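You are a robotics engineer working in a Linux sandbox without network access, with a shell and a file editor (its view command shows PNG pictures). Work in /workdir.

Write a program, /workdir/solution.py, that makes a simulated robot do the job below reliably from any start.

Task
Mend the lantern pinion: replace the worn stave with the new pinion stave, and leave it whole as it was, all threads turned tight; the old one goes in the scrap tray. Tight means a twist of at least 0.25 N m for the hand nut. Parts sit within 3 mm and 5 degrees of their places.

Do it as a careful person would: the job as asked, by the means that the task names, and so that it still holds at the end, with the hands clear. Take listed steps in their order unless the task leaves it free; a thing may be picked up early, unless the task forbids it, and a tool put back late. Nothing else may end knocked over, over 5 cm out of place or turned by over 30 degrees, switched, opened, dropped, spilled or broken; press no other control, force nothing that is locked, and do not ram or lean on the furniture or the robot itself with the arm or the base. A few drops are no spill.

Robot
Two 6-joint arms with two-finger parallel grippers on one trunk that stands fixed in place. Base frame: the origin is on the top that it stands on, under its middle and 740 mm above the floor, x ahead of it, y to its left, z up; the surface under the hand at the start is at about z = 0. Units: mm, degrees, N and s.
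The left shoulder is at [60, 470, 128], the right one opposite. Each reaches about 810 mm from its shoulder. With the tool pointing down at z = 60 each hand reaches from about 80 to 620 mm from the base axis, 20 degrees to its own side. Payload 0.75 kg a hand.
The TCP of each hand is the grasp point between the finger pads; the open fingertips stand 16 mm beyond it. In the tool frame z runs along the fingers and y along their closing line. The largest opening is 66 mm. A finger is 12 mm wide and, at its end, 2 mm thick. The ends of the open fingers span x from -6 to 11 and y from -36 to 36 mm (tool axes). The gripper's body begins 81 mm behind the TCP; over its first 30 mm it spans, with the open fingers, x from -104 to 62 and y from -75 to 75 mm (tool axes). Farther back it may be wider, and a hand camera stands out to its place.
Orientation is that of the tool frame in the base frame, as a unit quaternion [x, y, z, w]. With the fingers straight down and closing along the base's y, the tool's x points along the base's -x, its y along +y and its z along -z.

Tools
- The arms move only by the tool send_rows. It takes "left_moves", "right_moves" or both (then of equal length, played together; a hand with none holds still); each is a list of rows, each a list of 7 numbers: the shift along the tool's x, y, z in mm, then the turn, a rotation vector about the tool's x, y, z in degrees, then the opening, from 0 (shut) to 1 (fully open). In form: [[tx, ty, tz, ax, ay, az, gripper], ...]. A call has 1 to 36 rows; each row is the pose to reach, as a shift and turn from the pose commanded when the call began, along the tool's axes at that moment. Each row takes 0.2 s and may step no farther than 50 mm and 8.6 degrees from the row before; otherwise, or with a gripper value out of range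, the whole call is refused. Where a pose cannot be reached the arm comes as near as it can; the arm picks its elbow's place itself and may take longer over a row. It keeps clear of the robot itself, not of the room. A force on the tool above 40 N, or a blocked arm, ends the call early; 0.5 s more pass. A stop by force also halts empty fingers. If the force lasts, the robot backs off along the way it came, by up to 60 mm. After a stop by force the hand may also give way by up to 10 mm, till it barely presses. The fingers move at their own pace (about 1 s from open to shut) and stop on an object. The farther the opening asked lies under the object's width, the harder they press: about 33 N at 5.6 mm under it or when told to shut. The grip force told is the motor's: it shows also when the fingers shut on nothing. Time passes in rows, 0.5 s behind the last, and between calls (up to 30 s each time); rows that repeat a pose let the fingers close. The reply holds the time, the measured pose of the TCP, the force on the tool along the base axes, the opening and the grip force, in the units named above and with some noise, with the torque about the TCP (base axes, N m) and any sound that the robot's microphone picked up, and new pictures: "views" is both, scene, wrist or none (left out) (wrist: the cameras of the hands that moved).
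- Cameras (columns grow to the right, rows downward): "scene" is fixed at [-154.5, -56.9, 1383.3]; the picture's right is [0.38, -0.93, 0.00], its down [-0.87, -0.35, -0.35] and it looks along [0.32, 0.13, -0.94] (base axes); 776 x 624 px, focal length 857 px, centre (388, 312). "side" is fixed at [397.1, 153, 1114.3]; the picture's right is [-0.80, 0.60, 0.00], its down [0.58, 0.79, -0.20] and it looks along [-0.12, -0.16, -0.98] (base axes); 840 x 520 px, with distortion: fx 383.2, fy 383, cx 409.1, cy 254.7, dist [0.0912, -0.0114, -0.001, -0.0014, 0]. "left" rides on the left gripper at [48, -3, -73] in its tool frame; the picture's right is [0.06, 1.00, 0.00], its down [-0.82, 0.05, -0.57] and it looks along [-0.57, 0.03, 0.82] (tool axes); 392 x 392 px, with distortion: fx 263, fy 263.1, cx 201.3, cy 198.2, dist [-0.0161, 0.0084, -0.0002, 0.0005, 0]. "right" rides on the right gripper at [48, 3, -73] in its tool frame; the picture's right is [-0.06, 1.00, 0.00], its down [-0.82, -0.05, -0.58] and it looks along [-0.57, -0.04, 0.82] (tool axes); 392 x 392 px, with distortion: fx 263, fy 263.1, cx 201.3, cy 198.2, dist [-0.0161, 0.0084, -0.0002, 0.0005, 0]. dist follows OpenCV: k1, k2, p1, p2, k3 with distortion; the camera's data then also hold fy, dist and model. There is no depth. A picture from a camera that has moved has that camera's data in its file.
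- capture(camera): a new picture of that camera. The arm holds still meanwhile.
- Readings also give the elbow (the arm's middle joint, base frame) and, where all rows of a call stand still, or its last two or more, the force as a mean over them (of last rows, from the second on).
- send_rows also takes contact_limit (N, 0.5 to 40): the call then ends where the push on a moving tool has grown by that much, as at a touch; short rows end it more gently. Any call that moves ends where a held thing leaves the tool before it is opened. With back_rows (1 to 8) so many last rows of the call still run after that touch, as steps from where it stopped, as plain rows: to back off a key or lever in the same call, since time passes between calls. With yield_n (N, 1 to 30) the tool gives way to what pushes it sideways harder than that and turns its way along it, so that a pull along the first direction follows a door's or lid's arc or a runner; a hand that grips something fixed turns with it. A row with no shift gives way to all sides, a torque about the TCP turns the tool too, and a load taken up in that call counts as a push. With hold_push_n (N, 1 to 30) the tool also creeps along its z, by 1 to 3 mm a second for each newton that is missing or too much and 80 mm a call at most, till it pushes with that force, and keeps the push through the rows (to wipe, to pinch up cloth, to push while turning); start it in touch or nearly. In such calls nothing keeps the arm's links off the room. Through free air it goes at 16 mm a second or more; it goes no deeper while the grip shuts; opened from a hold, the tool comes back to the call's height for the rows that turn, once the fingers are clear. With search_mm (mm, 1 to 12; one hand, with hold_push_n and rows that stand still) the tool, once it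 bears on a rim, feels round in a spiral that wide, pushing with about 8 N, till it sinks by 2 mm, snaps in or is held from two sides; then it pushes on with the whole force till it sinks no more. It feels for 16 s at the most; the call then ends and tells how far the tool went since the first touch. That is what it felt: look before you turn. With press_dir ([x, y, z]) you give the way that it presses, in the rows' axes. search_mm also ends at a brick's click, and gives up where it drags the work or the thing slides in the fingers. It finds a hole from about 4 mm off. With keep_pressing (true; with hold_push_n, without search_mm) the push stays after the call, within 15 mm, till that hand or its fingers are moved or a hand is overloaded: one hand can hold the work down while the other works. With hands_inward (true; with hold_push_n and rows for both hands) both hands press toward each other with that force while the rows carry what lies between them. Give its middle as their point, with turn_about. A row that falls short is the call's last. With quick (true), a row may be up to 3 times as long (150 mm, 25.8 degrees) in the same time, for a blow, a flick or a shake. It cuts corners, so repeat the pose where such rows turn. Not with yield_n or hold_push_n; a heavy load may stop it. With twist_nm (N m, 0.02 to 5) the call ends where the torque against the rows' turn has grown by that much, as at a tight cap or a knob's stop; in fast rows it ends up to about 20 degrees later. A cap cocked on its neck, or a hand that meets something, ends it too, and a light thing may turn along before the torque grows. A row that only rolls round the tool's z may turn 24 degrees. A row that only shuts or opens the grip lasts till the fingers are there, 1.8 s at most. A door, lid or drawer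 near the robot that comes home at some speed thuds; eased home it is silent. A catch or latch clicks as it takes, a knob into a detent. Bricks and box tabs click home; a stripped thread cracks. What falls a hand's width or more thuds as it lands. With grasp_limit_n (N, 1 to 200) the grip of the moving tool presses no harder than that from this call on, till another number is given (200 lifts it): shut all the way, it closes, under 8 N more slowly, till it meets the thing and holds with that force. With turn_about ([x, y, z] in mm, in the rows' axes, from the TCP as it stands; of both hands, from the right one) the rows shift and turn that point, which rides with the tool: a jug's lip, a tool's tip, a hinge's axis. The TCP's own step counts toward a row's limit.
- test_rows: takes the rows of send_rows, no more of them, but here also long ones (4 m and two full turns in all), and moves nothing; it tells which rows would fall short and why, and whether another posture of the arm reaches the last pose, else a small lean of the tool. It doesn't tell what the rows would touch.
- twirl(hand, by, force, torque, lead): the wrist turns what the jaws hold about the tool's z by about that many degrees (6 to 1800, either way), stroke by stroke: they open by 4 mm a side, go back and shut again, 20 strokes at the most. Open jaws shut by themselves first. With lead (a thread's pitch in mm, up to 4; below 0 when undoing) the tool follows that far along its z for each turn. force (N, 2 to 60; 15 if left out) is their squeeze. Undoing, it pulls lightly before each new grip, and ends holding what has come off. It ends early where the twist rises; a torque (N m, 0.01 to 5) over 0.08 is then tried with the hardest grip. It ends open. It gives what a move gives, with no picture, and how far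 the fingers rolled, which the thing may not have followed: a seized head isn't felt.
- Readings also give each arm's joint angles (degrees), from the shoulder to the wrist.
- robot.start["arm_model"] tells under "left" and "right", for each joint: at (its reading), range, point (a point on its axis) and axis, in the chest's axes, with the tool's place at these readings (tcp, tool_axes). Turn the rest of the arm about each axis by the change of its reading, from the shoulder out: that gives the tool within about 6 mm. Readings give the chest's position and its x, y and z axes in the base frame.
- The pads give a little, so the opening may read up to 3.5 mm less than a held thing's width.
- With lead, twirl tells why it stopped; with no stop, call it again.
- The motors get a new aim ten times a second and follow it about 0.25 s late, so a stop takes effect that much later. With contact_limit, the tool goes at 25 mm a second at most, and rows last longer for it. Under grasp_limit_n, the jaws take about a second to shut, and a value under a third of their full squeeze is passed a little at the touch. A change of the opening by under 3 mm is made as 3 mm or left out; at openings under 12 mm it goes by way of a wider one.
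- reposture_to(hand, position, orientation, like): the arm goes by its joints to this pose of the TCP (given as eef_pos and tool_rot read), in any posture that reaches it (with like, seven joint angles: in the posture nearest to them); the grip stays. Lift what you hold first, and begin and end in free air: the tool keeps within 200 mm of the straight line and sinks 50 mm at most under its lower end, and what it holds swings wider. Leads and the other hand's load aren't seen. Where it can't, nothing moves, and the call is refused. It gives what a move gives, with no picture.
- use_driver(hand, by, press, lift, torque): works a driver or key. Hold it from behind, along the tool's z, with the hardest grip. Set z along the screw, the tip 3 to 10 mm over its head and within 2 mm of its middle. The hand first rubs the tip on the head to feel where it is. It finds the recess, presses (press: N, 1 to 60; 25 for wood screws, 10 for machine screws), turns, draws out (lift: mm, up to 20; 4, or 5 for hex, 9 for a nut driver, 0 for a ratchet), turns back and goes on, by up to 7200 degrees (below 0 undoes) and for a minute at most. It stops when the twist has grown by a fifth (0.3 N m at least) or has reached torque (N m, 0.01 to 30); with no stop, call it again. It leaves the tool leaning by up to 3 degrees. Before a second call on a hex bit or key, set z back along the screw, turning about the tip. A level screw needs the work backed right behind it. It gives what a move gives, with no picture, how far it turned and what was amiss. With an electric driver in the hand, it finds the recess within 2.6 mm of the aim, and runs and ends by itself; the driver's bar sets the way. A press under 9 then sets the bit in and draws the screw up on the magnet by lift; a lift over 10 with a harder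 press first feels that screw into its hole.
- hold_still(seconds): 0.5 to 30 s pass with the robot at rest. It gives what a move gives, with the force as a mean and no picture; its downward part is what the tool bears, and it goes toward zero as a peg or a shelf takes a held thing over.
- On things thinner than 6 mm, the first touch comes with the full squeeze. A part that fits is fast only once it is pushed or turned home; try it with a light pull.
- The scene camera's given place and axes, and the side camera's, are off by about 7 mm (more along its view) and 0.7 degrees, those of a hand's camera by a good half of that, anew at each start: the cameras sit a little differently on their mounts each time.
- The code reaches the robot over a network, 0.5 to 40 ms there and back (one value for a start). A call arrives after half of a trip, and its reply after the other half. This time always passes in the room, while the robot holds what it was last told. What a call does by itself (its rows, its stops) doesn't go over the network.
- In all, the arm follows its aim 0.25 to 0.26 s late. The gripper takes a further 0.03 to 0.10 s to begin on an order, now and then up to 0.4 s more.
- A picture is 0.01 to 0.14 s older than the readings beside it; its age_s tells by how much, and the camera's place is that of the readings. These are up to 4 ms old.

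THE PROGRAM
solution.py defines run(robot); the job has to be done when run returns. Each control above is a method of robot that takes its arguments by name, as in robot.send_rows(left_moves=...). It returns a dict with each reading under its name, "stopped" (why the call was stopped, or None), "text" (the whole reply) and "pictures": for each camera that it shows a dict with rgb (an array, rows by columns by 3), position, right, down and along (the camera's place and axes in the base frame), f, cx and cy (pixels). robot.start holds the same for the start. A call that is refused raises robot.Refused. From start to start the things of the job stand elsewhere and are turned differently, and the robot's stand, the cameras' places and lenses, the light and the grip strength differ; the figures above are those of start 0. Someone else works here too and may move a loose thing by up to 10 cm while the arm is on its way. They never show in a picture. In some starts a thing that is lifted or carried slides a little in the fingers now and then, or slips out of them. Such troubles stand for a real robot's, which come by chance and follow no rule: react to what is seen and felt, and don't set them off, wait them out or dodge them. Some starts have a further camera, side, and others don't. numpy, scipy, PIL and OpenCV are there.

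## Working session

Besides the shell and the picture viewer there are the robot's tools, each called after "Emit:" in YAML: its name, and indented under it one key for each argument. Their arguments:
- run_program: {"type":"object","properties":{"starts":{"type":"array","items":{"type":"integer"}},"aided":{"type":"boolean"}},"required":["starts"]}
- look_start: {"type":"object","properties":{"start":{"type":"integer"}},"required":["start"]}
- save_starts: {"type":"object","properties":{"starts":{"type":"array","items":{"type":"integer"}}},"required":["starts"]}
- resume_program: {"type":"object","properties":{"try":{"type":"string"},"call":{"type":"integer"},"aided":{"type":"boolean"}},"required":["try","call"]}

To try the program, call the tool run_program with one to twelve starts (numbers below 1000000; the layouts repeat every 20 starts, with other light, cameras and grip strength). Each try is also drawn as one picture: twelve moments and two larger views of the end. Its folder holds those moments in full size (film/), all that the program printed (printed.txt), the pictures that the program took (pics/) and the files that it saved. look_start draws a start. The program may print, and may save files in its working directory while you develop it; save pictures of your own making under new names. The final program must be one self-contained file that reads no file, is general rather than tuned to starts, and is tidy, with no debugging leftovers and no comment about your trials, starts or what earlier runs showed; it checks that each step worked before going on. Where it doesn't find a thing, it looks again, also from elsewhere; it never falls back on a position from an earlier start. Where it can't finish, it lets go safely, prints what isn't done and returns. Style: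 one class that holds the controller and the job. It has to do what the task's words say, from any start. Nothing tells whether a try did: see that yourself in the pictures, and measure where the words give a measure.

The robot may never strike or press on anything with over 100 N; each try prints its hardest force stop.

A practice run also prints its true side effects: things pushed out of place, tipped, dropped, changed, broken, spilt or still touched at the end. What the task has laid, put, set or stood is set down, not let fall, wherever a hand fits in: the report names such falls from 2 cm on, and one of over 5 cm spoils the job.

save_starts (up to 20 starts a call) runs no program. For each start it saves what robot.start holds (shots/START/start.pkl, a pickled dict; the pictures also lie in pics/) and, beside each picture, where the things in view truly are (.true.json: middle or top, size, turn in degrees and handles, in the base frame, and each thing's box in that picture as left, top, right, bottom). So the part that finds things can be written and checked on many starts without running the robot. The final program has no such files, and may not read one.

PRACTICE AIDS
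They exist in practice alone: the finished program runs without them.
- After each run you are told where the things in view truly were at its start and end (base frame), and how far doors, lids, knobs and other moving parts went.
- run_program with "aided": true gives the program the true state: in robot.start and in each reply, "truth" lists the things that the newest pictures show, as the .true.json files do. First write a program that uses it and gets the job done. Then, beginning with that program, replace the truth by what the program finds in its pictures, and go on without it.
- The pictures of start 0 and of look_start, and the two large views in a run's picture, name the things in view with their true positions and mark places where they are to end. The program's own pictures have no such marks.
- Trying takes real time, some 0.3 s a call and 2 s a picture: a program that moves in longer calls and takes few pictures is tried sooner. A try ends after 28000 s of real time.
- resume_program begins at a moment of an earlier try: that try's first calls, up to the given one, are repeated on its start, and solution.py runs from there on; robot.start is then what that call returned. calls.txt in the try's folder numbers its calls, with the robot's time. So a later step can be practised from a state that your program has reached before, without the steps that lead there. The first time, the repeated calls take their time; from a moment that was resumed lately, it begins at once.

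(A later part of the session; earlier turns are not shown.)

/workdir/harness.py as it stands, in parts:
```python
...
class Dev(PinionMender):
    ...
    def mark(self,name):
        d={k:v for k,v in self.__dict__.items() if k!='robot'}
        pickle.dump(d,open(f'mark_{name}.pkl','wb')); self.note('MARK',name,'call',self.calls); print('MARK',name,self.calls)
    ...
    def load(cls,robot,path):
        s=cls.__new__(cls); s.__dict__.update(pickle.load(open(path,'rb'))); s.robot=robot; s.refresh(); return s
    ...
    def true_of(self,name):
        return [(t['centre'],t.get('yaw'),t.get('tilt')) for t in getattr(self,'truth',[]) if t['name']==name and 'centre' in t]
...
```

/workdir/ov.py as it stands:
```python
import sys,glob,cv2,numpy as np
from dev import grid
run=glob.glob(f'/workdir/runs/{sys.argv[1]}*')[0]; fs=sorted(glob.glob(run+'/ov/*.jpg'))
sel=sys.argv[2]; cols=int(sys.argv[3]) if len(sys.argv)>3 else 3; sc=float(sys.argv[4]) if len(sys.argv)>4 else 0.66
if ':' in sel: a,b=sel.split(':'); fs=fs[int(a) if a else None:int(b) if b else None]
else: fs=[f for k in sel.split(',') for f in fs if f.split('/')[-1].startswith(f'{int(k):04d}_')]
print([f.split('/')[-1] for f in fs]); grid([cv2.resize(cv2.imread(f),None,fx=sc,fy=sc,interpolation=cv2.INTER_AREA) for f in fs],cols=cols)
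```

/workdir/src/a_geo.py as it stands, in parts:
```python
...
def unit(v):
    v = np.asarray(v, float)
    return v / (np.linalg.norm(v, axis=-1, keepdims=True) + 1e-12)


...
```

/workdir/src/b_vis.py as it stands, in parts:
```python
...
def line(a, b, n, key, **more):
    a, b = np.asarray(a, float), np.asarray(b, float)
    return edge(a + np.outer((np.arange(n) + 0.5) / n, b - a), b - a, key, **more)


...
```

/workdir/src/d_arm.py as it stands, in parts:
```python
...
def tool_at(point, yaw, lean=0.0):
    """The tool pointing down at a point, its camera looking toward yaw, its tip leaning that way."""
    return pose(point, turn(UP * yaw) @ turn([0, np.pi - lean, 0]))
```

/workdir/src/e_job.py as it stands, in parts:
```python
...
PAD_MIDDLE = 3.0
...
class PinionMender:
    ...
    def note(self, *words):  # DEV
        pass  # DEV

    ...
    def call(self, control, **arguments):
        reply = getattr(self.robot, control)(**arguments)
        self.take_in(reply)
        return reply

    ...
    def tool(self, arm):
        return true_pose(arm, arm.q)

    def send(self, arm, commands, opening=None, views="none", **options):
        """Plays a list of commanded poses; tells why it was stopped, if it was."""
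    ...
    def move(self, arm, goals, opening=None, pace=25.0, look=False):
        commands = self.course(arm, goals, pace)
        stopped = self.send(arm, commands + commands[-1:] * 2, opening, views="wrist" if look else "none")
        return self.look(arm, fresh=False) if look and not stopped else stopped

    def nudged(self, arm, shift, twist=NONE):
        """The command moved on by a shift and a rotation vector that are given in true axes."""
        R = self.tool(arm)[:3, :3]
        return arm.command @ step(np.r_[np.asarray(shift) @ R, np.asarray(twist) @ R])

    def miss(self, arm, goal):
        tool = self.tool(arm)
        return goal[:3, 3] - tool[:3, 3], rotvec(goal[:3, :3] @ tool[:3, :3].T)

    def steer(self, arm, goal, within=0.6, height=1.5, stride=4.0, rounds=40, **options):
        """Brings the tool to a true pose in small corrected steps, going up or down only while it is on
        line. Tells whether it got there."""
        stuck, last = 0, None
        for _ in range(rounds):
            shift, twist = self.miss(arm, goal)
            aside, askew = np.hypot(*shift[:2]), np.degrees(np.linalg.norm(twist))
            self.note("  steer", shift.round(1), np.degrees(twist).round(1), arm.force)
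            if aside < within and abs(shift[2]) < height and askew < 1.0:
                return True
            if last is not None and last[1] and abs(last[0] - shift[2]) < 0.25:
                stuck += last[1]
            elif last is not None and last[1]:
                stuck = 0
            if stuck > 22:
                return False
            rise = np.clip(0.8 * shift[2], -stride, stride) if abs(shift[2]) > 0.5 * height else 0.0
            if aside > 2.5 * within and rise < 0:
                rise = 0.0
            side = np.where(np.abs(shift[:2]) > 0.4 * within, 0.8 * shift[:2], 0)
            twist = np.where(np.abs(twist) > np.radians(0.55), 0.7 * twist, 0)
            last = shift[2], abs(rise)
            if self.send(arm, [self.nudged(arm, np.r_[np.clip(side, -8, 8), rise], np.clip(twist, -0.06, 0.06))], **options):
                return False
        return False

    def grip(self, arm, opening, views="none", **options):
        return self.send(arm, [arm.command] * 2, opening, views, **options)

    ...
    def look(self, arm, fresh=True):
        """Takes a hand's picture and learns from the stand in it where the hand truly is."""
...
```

```bash
cd /workdir && cat runs/008_start0/log.txt | cut -c1-250; python ov.py 008 -6:
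```

```text
[0 0s] fingers left 90 90
[0 0s] fingers right 96 96
[1 4s] look left 471 510 moved [5.66 3.35 0.62] strain 1.0
[2 8s] look left 323 409 moved [-0.68 -0.17  0.56] strain 0.8
[3 10s] look left 329 387 moved [ 0.04 -0.19  0.01] strain 0.8
[4 14s] look right 389 453 moved [ 0.67 -0.98 -0.05] strain 0.2
[5 17s] look right 282 357 moved [-0.25 -0.1  -0.6 ] strain 1.0
[6 22s] look right 302 368 moved [0.53 0.67 0.14] strain 1.1
[7 25s] look right 214 240 moved [ 0.07 -0.21  0.35] strain 0.9
[7 25s]   steer [  0.1   0.3 -11.9] [ 0.1 -0.   0.2] [ 9.9 20.6 11.9]
[8 26s]   steer [ 0.1 -0.4 -5.8] [ 0.5 -0.2  0.2] [12.2 23.6 11.9]
[9 26s]   steer [-0.6 -1.  -1.1] [ 0.6 -0.3  0.2] [13.3 24.3 12.3]
[10 27s]   steer [-0.7 -0.9  3.1] [ 0.9 -0.4  0.2] [13.1 28.1 12.4]
[11 28s]   steer [ 0.6 -0.4  1.7] [ 0.  -0.2  0.1] [14.5 27.6 11.6]
[12 28s]   steer [-0.1  0.3  1.5] [ 0.  -0.3  0.2] [ 6.2 12.3  1.3]
[13 29s]   steer [0.1 0.8 1.3] [ 0.1 -0.3  0.2] [ 1.1  2.3 -5.9]
[14 30s]   steer [ 0.1  0.9 -3. ] [-0.2 -0.2  0.2] [ -3.9  -7.3 -11. ]
[15 31s]   steer [ 0.1  0.9 -3.3] [-0.2 -0.2  0.2] [ 3.   3.8 -0.9]
[16 31s]   steer [-0.6 -0.4 -3.3] [-0.6  0.   0.3] [10.8 20.  11.1]
[17 32s]   steer [-0.5 -0.4  3.8] [-0.1 -0.2  0.3] [12.6 24.6 11.8]
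[18 33s]   steer [-0.3  0.5  1.9] [-0.  -0.2  0.3] [-0.3 -1.  -7. ]
[19 34s]   steer [-0.1  0.5 -0.9] [-0.2 -0.2  0.3] [ -4.7  -8.6 -11.3]
[19 34s] True
[20 35s] look right 206 231 moved [-0.09 -0.02  0.07] strain 0.4
[20 35s]   steer [ -0.    0.4 -24.3] [-0.2 -0.2  0.2] [-3.2 -8.2 -9.6]
[21 35s]   steer [ -0.1  -0.5 -22.3] [-0.3 -0.1  0.2] [12.9 22.4 12. ]
[22 36s]   steer [ -0.7  -1.2 -15.6] [-0.1 -0.2  0.3] [13.5 24.7 10.8]
[23 37s]   steer [ -0.1  -0.3 -10.1] [ 0.  -0.3  0.3] [13.8 25.3 10.9]
[24 38s]   steer [ 0.3  0.5 -5.8] [ 0.  -0.3  0.3] [13.5 25.  10.4]
[25 38s]   steer [-0.  -0.3 -2.9] [-0.1 -0.2  0.3] [12.1 24.9  8.9]
[26 39s]   steer [0.3 0.3 0.4] [ 0.  -0.3  0.3] [13.9 25.3  8.3]
[26 39s] True
[27 40s] look right 179 205 moved [-0.16 -0.01  0.1 ] strain 0.5
[28 40s] look left 305 391 moved [-0.15 -0.04 -0.04] strain 0.5
[28 40s] MARK cap0 call 28
[29 42s] w 20.6 32.9 (array([0.21, 0.49, 0.21]), array([ 0., -0.,  0.]))
[30 43s] look right 149 167 moved [-0.07  0.    0.01] strain 0.4
[31 44s] look left 299 391 moved [-0.02 -0.   -0.03] strain 0.2
[31 44s] MARK cap1 call 31
[31 44s]   steer [ 0.2  0.4 25.3] [ 0.1 -0.2  0. ] [ 2.5  3.1 -0.8]
[32 44s]   steer [ 0.2  0.4 25.2] [ 0.1 -0.2 -0.1] [-11.9 -22.  -21.9]
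[33 45s]   steer [ 0.3  0.5 25.2] [ 0.5 -0.4 -0.1] [-13.1 -24.9 -25.8]
[34 46s]   steer [ 0.7  0.7 16.7] [ 0.2 -0.3 -0.2] [ -3.5  -7.1 -10.2]
[35 47s]   steer [0.7 1.  9.6] [-0.1 -0.  -0.2] [ -5.8 -10.9 -10.5]
[36 47s]   steer [0.9 1.  2.6] [-0.5  0.2 -0.2] [ -7.  -15.3 -11.5]
[37 48s]   steer [ 0.9  0.8 -4.3] [-1.1  0.4 -0.2] [-10.7 -20.7 -13.7]
[38 49s]   steer [-0.3  0.3 -3.6] [-0.6  0.4 -0.2] [-12.5 -23.2 -14.5]
[39 50s]   steer [-0.7  0.2 -1.9] [-0.1  0.4 -0.2] [-11.6 -23.2 -14.3]
[40 50s]   steer [-1.  -0.4 -1.3] [-0.1  0.4 -0.1] [5.  8.9 8. ]
[41 51s]   steer [-0.3 -0.9  2.5] [ 0.1  0.3 -0.1] [6.1 9.8 8.7]
[42 52s]   steer [ 0.1 -0.8  4. ] [ 0.3  0.2 -0.2] [2.7 3.3 2.1]
[43 52s]   steer [0.5 0.2 4.1] [ 0.6  0.1 -0.2] [ -7.4 -14.6 -11.1]
[44 53s]   steer [ 0.7 -0.   3.9] [ 0.6  0.1 -0.2] [ -7.1 -12.9  -9.7]
[45 54s]   steer [ 1.  -0.1 -3.4] [-0.1  0.3 -0.2] [ -9.8 -17.  -12.5]
[46 54s]   steer [ 0.4 -0.1 -3.5] [-0.1  0.3 -0.1] [-1.4 -0.8 -0.4]
[47 55s]   steer [-0.9 -1.4 -1.2] [-0.4  0.4 -0.2] [ 6.5 12.9  9.9]
[48 56s]   steer [-0.5 -0.9  6.7] [ 0.3  0.  -0.2] [ 9.7 19.7 10.8]
[49 57s]   steer [-0.4 -0.5  7.2] [ 0.4 -0.1 -0.2] [-3.7 -5.6 -9.6]
[50 57s]   steer [-0.1  0.5  3.6] [ 0.4 -0.1 -0.1] [ -5.3  -9.  -10.9]
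[51 58s]   steer [ 0.3  0.8 -0.9] [ 0.2  0.  -0.1] [ -6.8 -12.  -10.9]
[51 58s] True
[51 58s] w 20.4 33.1
[52 59s] look right 148 208 moved [-0.12 -0.03 -0.03] strain 0.8
[53 60s] look left 290 389 moved [ 0.02  0.04 -0.09] strain 0.7
[53 60s] [([290.0, -40.0, 234.0], -90.0, 1)]
[53 60s] MARK cap2 call 53
['0027_009_look.jpg', '0028_010_look.jpg', '0030_011_look.jpg', '0031_012_look.jpg', '0052_013_look.jpg', '0053_014_look.jpg']
```

View /workdir/view/m.png

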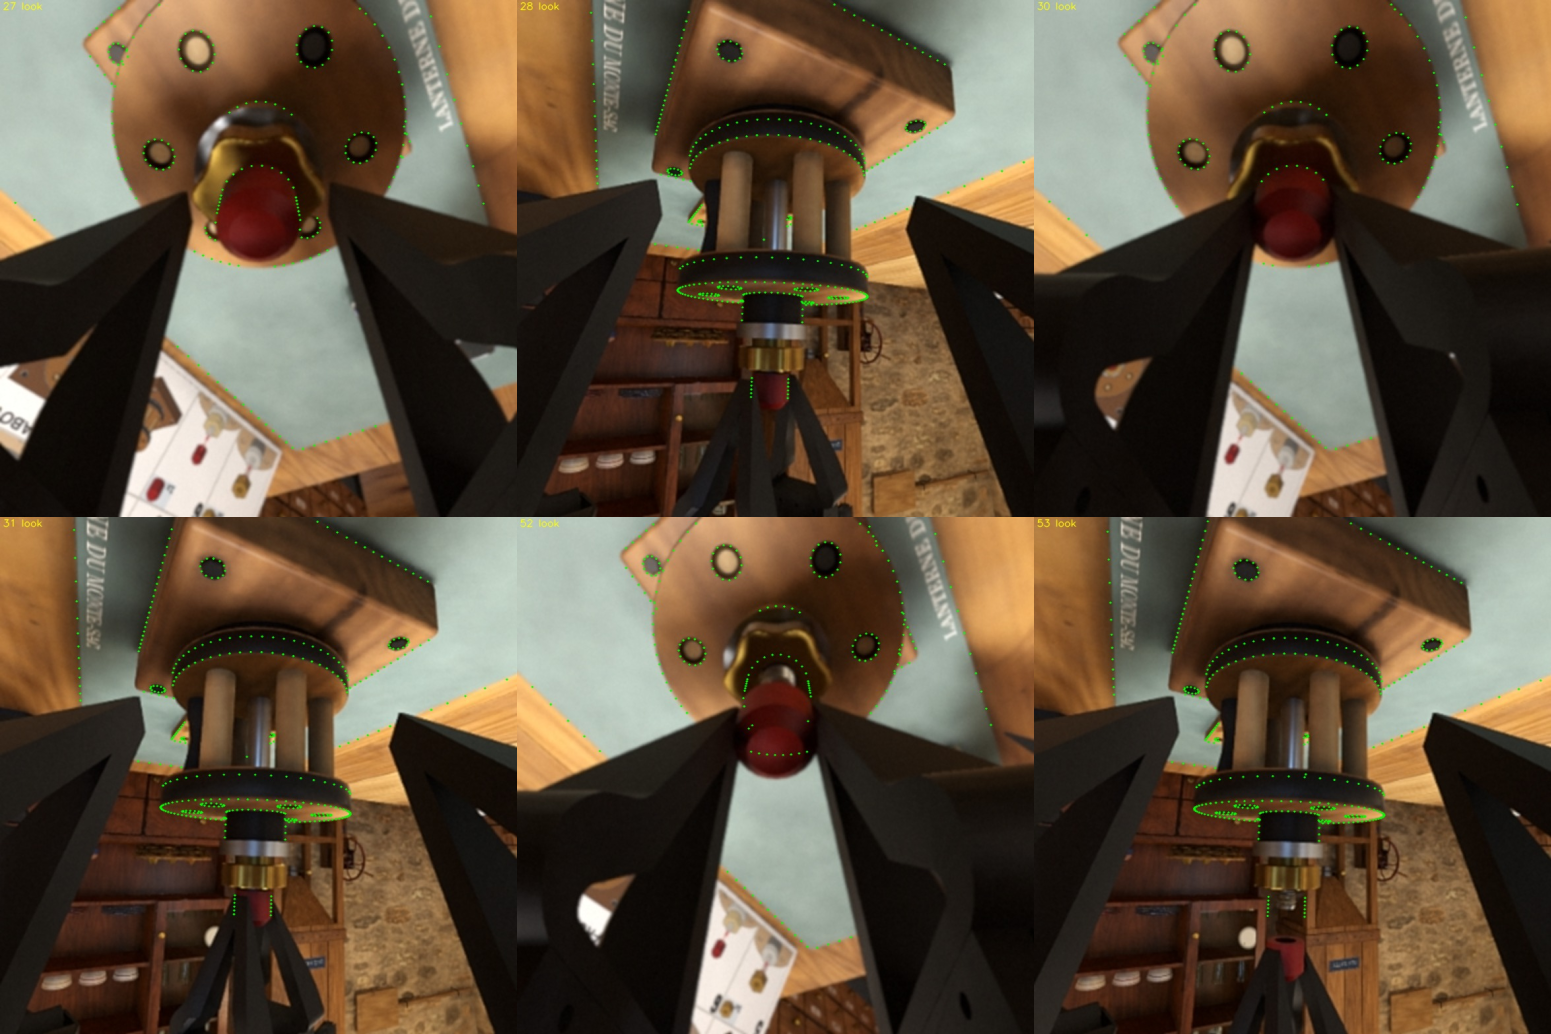

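```bash
cd /workdir && python - <<'EOF'
s=open('src/e_job.py').read()
a=s.index("    def steer("); b=s.index("    def grip(")
s=s[:a]+'''    def steer(self, arm, goal, within=0.6, height=1.5, stride=3.0, rounds=50, onto=False, **options):
        """Brings the tool to a true pose in small corrected steps, going down only while it is on
        line. Tells whether it got there."""
        stuck, last = 0, None
        for _ in range(rounds):
            shift, twist = self.miss(arm, goal)
            aside, askew = np.hypot(*shift[:2]), np.degrees(np.linalg.norm(twist))
            self.note("  steer", shift.round(1), np.degrees(twist).round(1), arm.force)
            if onto and shift[2] > -height or aside < within and abs(shift[2]) < height and askew < 1.2:
                return True
            if last is not None and last[1] and abs(last[0] - shift[2]) < 0.25:
                stuck += last[1]
            elif last is not None and last[1]:
                stuck = 0
            if stuck > 14:
                return False
            rise = np.clip(0.55 * shift[2], -stride, stride) if abs(shift[2]) > 0.5 * height else 0.0
            if onto:
                rise = min(rise, -1.0)
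            if aside > 2.5 * within and rise < 0:
                rise = 0.0
            side = np.where(np.abs(shift[:2]) > 0.4 * within, 0.8 * shift[:2], 0)
            twist = np.where(np.abs(twist) > np.radians(0.7), 0.6 * twist, 0)
            last = shift[2], abs(rise)
            if self.send(arm, [self.nudged(arm, np.r_[np.clip(side, -8, 8), rise], np.clip(twist, -0.06, 0.06))], **options):
                return False
        return False

'''+s[b:]
open('src/e_job.py','w').write(s)
EOF
cat > solution.py <<'EOF'
import sys; sys.path.insert(0,'/workdir')
from harness import *
def run(robot):
    s=Dev.load(robot,'/workdir/runs/008_start0/mark_cap2.pkl'); W=s.stand; P=s.parts
    arm,obs=s.arms['right'],s.arms['left']; C=W[:3,3]
    def head(a,p=C): d=p-a.points[1]; return np.arctan2(d[1],d[0]),unit(np.r_[d[:2],0])
    y,d=head(arm)
    G=lambda z,x=PAD_MIDDLE: tool_at(C+d*x+UP*z,y)
    cap=P['cap']; cap.in_hand=inv(G(214.8))@cap.T; cap.T=None; arm.held=cap
    s.look(arm)
    p=C+[-80,-160,0]; y2,d2=head(arm,p)
    s.move(arm,[tool_at(p+UP*240,y2),tool_at(p+UP*60,y2)],look=True)
    s.note(s.steer(arm,tool_at(p+UP*30.5,y2),within=3,height=0.5,onto=True)); s.look(arm)
    s.grip(arm,40); cap.T=s.tool(arm)@cap.in_hand; arm.held=None; cap.landmark=False; s.look(arm)
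    s.move(arm,[tool_at(p+UP*70,y2)],look=True); s.note(s.true_of('thread cap'),cap.T[:3,3])
    s.move(arm,[tool_at(p+UP*240,y2),G(250,-30)],opening=54,look=True)
    s.move(arm,[G(250,0),G(232,0)],look=True)
    s.note(s.steer(arm,G(197,0))); s.look(arm); s.look(obs)
    s.mark('nut0')
    r=s.call('twirl',hand='right',by=-360,lead=-2.0); s.note(s.miss(arm,G(197,0)),arm.width); arm.opening=arm.width; s.look(arm); s.look(obs); s.note(s.true_of('hand nut'))
    s.mark('nut1')
    r=s.call('twirl',hand='right',by=-720,lead=-2.0); s.note(s.miss(arm,G(197,0)),arm.width); arm.opening=arm.width; s.look(arm); s.look(obs); s.note(s.true_of('hand nut'))
    s.mark('nut2')
EOF
```

```text
(no output)
```

Emit:
resume_program:
  try: "008_start0"
  call: 53
  aided: true

```text
start 0: the program ran to its end; ended at 212 s after 80 calls; force stops 0; side effects: pinion nut is still touched; picture: runs/009_start0/film.png
truly, at the start (base frame, mm): pinion stave middle [300.0, -245.0, 55.0], turned -90.0 degrees; pinion stave middle [290.0, -81.0, 104.0], turned -90.0 degrees; pinion stave middle [326.0, -60.0, 104.0], turned -90.0 degrees; pinion stave middle [326.0, -19.0, 104.0], turned -90.0 degrees; pinion stave middle [290.0, 1.0, 104.0], turned -90.0 degrees; pinion stave middle [255.0, -19.0, 104.0], turned -90.0 degrees; top disc middle [290.0, -40.0, 151.0], turned -90.0 degrees; thick washer middle [290.0, -40.0, 172.0], turned -90.0 degrees; hand nut middle [290.0, -40.0, 185.0], turned -90.0 degrees; thread cap middle [290.0, -40.0, 206.0], turned -90.0 degrees; worn stave middle [255.0, -60.0, 104.0], turned -90.0 degrees; scrap tray top [260.0, 230.0, 16.0], turned -90.0 degrees; pinion stand middle [290.0, -40.0, 109.0], turned -90.0 degrees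; pinion repair board middle [345.0, -40.0, 12.0], turned -90.0 degrees; scrap tray middle [260.0, 230.0, 28.0], turned -90.0 degrees
truly, at the end (base frame, mm): pinion stave middle [300.0, -245.0, 55.0], turned -90.0 degrees; pinion stave middle [290.0, -81.0, 104.0], turned -90.0 degrees; pinion stave middle [325.0, -61.0, 104.0], turned -90.0 degrees; pinion stave middle [325.0, -20.0, 104.0], turned -90.0 degrees; pinion stave middle [290.0, 1.0, 104.0], turned -90.0 degrees; pinion stave middle [254.0, -20.0, 104.0], turned -90.0 degrees; top disc middle [290.0, -40.0, 151.0], turned -90.0 degrees; thick washer middle [290.0, -40.0, 172.0], turned -90.0 degrees; hand nut middle [290.0, -40.0, 186.0], turned 157.0 degrees; thread cap middle [208.0, -202.0, 22.0], turned -91.0 degrees; worn stave middle [254.0, -61.0, 104.0], turned -90.0 degrees; scrap tray top [260.0, 230.0, 16.0], turned -90.0 degrees; pinion stand middle [290.0, -40.0, 109.0], turned -90.0 degrees; scrap tray middle [260.0, 230.0, 28.0], turned -90.0 degrees; pinion repair board middle [345.0, -40.0, 12.0], turned -90.0 degrees; pinion leaflet middle [643.0, 222.0, 133.0], turned -90.0 degrees
MARK nut0 127
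MARK nut1 130
MARK nut2 133
```

```bash
cd /workdir && ls runs; cat runs/009*/log.txt | cut -c1-700; python ov.py 009 0: 4 0.5
```

```text
002_start0
003_start0
003_start1
004_start0
004_start1
004_start19
004_start22
005_start0
005_start1
006_start0
007_start0
008_start0
009_start0
[54 60s] look right 148 172 moved [-0.04  0.01 -0.02] strain 0.4
[55 65s] look right 45 64 moved [-0.29  0.82  0.93] strain 1.8
[55 65s]   steer [ -1.6  -2.3 -37.2] [-1.1  0.8 -0.1] [1.2 2.9 6.4]
[56 66s]   steer [ -0.2  -1.1 -34.6] [-0.8  0.4 -0.2] [0.  2.7 7.1]
[57 66s]   steer [ -0.7   0.2 -31.8] [-0.2  0.4 -0.2] [2.8 1.8 6.4]
[58 67s]   steer [  0.2  -0.2 -27.8] [-0.2  0.4 -0.1] [1.3 2.4 7.5]
[59 68s]   steer [ -0.1  -0.2 -26. ] [-0.2  0.5 -0.2] [1.2 2.6 6.2]
[60 68s]   steer [ -0.2  -0.5 -23.5] [-0.2  0.5 -0.2] [1.6 2.6 7.2]
[61 69s]   steer [ -0.5  -0.7 -20. ] [-0.2  0.5 -0.2] [1.2 2.7 6.2]
[62 70s]   steer [  0.2  -0.1 -17.2] [-0.2  0.5 -0.2] [2.8 2.5 6.5]
[63 70s]   steer [  0.   -0.7 -13.4] [-0.1  0.4 -0.2] [1.9 2.  6.8]
[64 71s]   steer [  0.   -0.7 -10.9] [-0.2  0.5 -0.2] [1.4 2.9 6.9]
[65 72s]   steer [-0.1 -0.8 -8.1] [-0.2  0.4 -0.2] [1.8 2.9 6.9]
[66 73s]   steer [-0.2 -1.2 -4.8] [-0.2  0.4 -0.2] [1.6 0.7 7.4]
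[67 73s]   steer [ 0.3 -0.3 -1.8] [-0.2  0.5 -0.2] [0.9 3.2 7.7]
[68 74s]   steer [ 0.4 -0.1 -0.8] [-0.1  0.4 -0.2] [0.7 0.7 6.9]
[69 75s]   steer [ 0.1 -0.4  0.1] [-0.2  0.5 -0.2] [1.7 2.8 6.5]
[69 75s] True
[70 76s] look right 16 21 moved [0. 0. 0.] strain 1.3
[72 78s] look right 32 37 moved [0. 0. 0.] strain 1.3
[73 80s] look right 71 107 moved [-0.16  0.08 -0.09] strain 0.8
[73 80s] [([208.0, -202.0, 22.0], -91.0, 0)] [ 208.41 -202.56   11.17]
[74 83s] look right 258 305 moved [-0.27  0.   -0.09] strain 1.1
[75 85s] look right 195 220 moved [-0.08  0.03 -0.03] strain 0.8
[75 85s]   steer [  0.5   1.2 -41.7] [-0.5  0.5  0.2] [3.6 8.2 8.2]
[76 86s]   steer [  0.3   0.9 -41.4] [-0.5  0.5  0. ] [-2.1 -4.   2.6]
[77 86s]   steer [ -0.2  -0.4 -39.2] [-0.8  0.6  0. ] [2.5 5.4 8. ]
[78 87s]   steer [ -0.5  -0.9 -34.7] [-0.4  0.5  0. ] [-3.7 -6.8 -1.7]
[79 88s]   steer [ -0.5  -0.1 -26.1] [0.3 0.2 0. ] [ 6.9 11.7  8.1]
[80 89s]   steer [ -1.    0.1 -22.3] [0.5 0.2 0. ] [ 6.9 13.2  9. ]
[81 90s]   steer [ -0.7  -0.3 -16.7] [0.7 0.1 0. ] [ 9.1 15.5  8.4]
[82 90s]   steer [-0.6 -0.8 -6.9] [ 1.  -0.2 -0. ] [12.1 21.7  8.4]
[83 91s]   steer [-0.2 -1.2 -2.3] [ 0.8 -0.3  0.1] [12.7 23.3  8.4]
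[84 92s]   steer [ 1.8 -1.1 -1. ] [ 0.2 -0.5 -0. ] [12.4 23.6  7.6]
[85 92s]   steer [ 0.9  0.  -0.7] [ 0.2 -0.5  0.1] [10.8 20.8  7. ]
[86 93s]   steer [-0.1  0.7 -0.7] [ 0.2 -0.6  0.1] [11.2 19.6  7.4]
[87 94s]   steer [-0.2  0.7 -0.8] [ 0.2 -0.5  0.1] [ 7.  13.9  2.3]
[88 94s]   steer [-0.2  0.7 -1. ] [ 0.2 -0.5  0.1] [ 7.9 12.7  2.4]
[89 95s]   steer [-0.2  0.7 -1.1] [ 0.2 -0.5  0.1] [ 5.4 10.7  3.1]
[90 96s]   steer [-0.2  0.8 -1.2] [ 0.1 -0.5  0.1] [5.9 9.4 1.3]
[91 97s]   steer [-0.4  0.4 -1.4] [ 0.  -0.4  0.1] [ 1.9  3.9 -0.2]
[92 97s]   steer [-0.4  0.4 -1.5] [-0.  -0.4  0.1] [ 2.5  4.7 -0.3]
[93 98s]   steer [-0.9 -0.5 -1.7] [-0.3 -0.3  0.1] [10.3 17.   8.1]
[94 99s]   steer [-0.7 -1.2 -1.5] [-0.5 -0.2  0.1] [ 9.  16.3  7.3]
[95 100s]   steer [-0.5 -0.7  1.4] [-0.2 -0.3  0.1] [11.  19.3  8.4]
[96 100s]   steer [-0.3 -0.6  1.8] [-0.2 -0.3  0.1] [11.6 19.6  8.2]
[97 101s]   steer [ 0.  -0.1  2.9] [-0.  -0.4  0.1] [12.7 21.8  7.6]
[98 102s]   steer [ 0.2 -0.2  2.8] [-0.  -0.4  0.1] [ 5.8  8.5 -1.7]
[99 102s]   steer [1.2 1.2 2.3] [ 0.3 -0.6  0.1] [-1.7 -3.7 -7.9]
[100 103s]   steer [ 0.9  0.8 -1.7] [ 0.  -0.4  0.1] [-3.1 -6.9 -9.7]
[101 104s]   steer [ 0.7  0.3 -3. ] [-0.1 -0.4  0.1] [-4.1 -8.7 -8.7]
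[102 105s]   steer [ 0.6  0.3 -3.3] [-0.1 -0.4  0.1] [-2.8 -4.1 -4.4]
[103 105s]   steer [ 0.4  0.  -3.5] [-0.2 -0.3  0.1] [-2.6 -4.2 -2.7]
[104 106s]   steer [-0.3 -1.5 -3.7] [-0.6 -0.   0.1] [ 7.2 14.7  6.5]
[105 107s]   steer [-0.7 -1.1 -1.5] [-0.6 -0.1  0. ] [ 7.7 16.5  7.6]
[106 108s]   steer [-0.3 -0.4  1.9] [-0.3 -0.3  0. ] [ 9.9 18.1  7. ]
[107 108s]   steer [-0.3 -0.3  2. ] [-0.3 -0.3  0.1] [ 8.1 14.3  2.4]
[108 109s]   steer [-0.3 -0.2  2. ] [-0.3 -0.3  0.1] [10.2 16.5  4.6]
[109 110s]   steer [-0.2  0.   1.8] [-0.3 -0.3  0.1] [ 5.9 10.  -0.5]
[110 110s]   steer [0.  0.6 1.7] [-0.1 -0.4  0.1] [ 2.8  5.9 -1.9]
[111 111s]   steer [0.4 1.2 0.4] [ 0.  -0.5  0.1] [-3.6 -7.7 -9.5]
[112 112s]   steer [ 0.2  0.8 -1.2] [-0.1 -0.4  0.1] [-4.8 -9.  -9.6]
[113 113s]   steer [ 0.1  0.6 -1.7] [-0.2 -0.3  0.1] [ -5.2 -10.7  -9.8]
[114 113s]   steer [ 0.2  0.6 -2. ] [-0.3 -0.3  0.1] [-6.  -8.2 -9.5]
[115 114s]   steer [ 0.1  0.4 -2.4] [-0.3 -0.3  0.1] [-2.5 -4.3 -4.7]
[116 115s]   steer [-0.1 -0.2 -2.6] [-0.5 -0.2  0.1] [4.7 5.8 4.1]
[117 116s]   steer [-0.5 -0.9 -2.3] [-0.7 -0.1  0.1] [ 5.6 10.1  5.2]
[118 116s]   steer [-0.2 -1.3 -0.5] [-0.7 -0.1  0.1] [ 8.8 14.6  7.5]
[119 117s]   steer [-0.5 -0.9  0.3] [-0.4  0.3  0.1] [ 7.  12.5  5.3]
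[120 118s]   steer [-0.3 -0.8  0.4] [-0.4  0.2  0.1] [ 8.  14.6  5.5]
[121 118s]   steer [-0.2 -0.7  0.5] [-0.4  0.2  0.1] [ 7.1 13.6  4.7]
[122 119s]   steer [0.8 0.8 4. ] [ 0.2 -0.1  0.2] [ 8.9 18.8  7. ]
[123 120s]   steer [1.1 1.6 3. ] [ 0.3 -0.1  0.1] [-6.  -8.6 -9. ]
[124 121s]   steer [ 0.7  1.1 -3. ] [-0.   0.1  0.1] [ -5.9 -12.5  -9. ]
[125 122s] False
[126 122s] look right 162 178 moved [-0.03  0.05  0.12] strain 0.5
[127 123s] look left 283 378 moved [ 0.03  0.04 -0.07] strain 0.7
[127 123s] MARK nut0 call 127
[128 178s] twirl {'hand': 'right', 'by': -360, 'lead': -2.0} t: 178.1 | left_contact_force: [-0.1, 1.4, -0.6] | left_grip_width: 66.0 | left_grip_force: 0.2 | right_contact_force: [1.7, -0.4, 0.1] | right_grip_width: 39.8 | right_grip_force: 12.3 | fingers rolled: -236.0 | strokes: 6 | stopped: the arm has no room for the strokes
[128 178s] (array([ 0.3 ,  0.33, -4.72]), array([ 0.01, -0.  , -3.05])) 39.8
[129 179s] look right 150 175 moved [ 0.76 -0.05  0.37] strain 1.6
[130 180s] look left 285 378 moved [0.02 0.05 0.01] strain 0.5
[130 180s] [([290.0, -40.0, 186.0], 146.0, 0)]
[130 180s] MARK nut1 call 130
[131 210s] twirl {'hand': 'right', 'by': -720, 'lead': -2.0} t: 209.6 | left_contact_force: [-0.1, -0.6, 0.4] | left_grip_width: 66.0 | left_grip_force: 0.0 | right_contact_force: [-3.0, -5.1, 0.6] | right_grip_width: 34.4 | right_grip_force: 14.7 | fingers rolled: -12.0 | strokes: 3 | stopped: the arm has no room for the strokes
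[131 210s] (array([-0.93, -0.26, -4.68]), array([ 0.01,  0.  , -2.7 ])) 34.4
[132 212s] look right 108 143 moved [ 0.1  -0.17 -0.04] strain 1.1
[133 212s] look left 288 378 moved [0.01 0.04 0.01] strain 0.5
[133 212s] [([290.0, -40.0, 186.0], 157.0, 0)]
[133 212s] MARK nut2 call 133
['0054_015_look.jpg', '0055_016_look.jpg', '0070_017_look.jpg', '0072_018_look.jpg', '0073_019_look.jpg', '0074_020_look.jpg', '0075_021_look.jpg', '0126_022_look.jpg', '0127_023_look.jpg', '0129_024_look.jpg', '0130_025_look.jpg', '0132_026_look.jpg', '0133_027_look.jpg']
```

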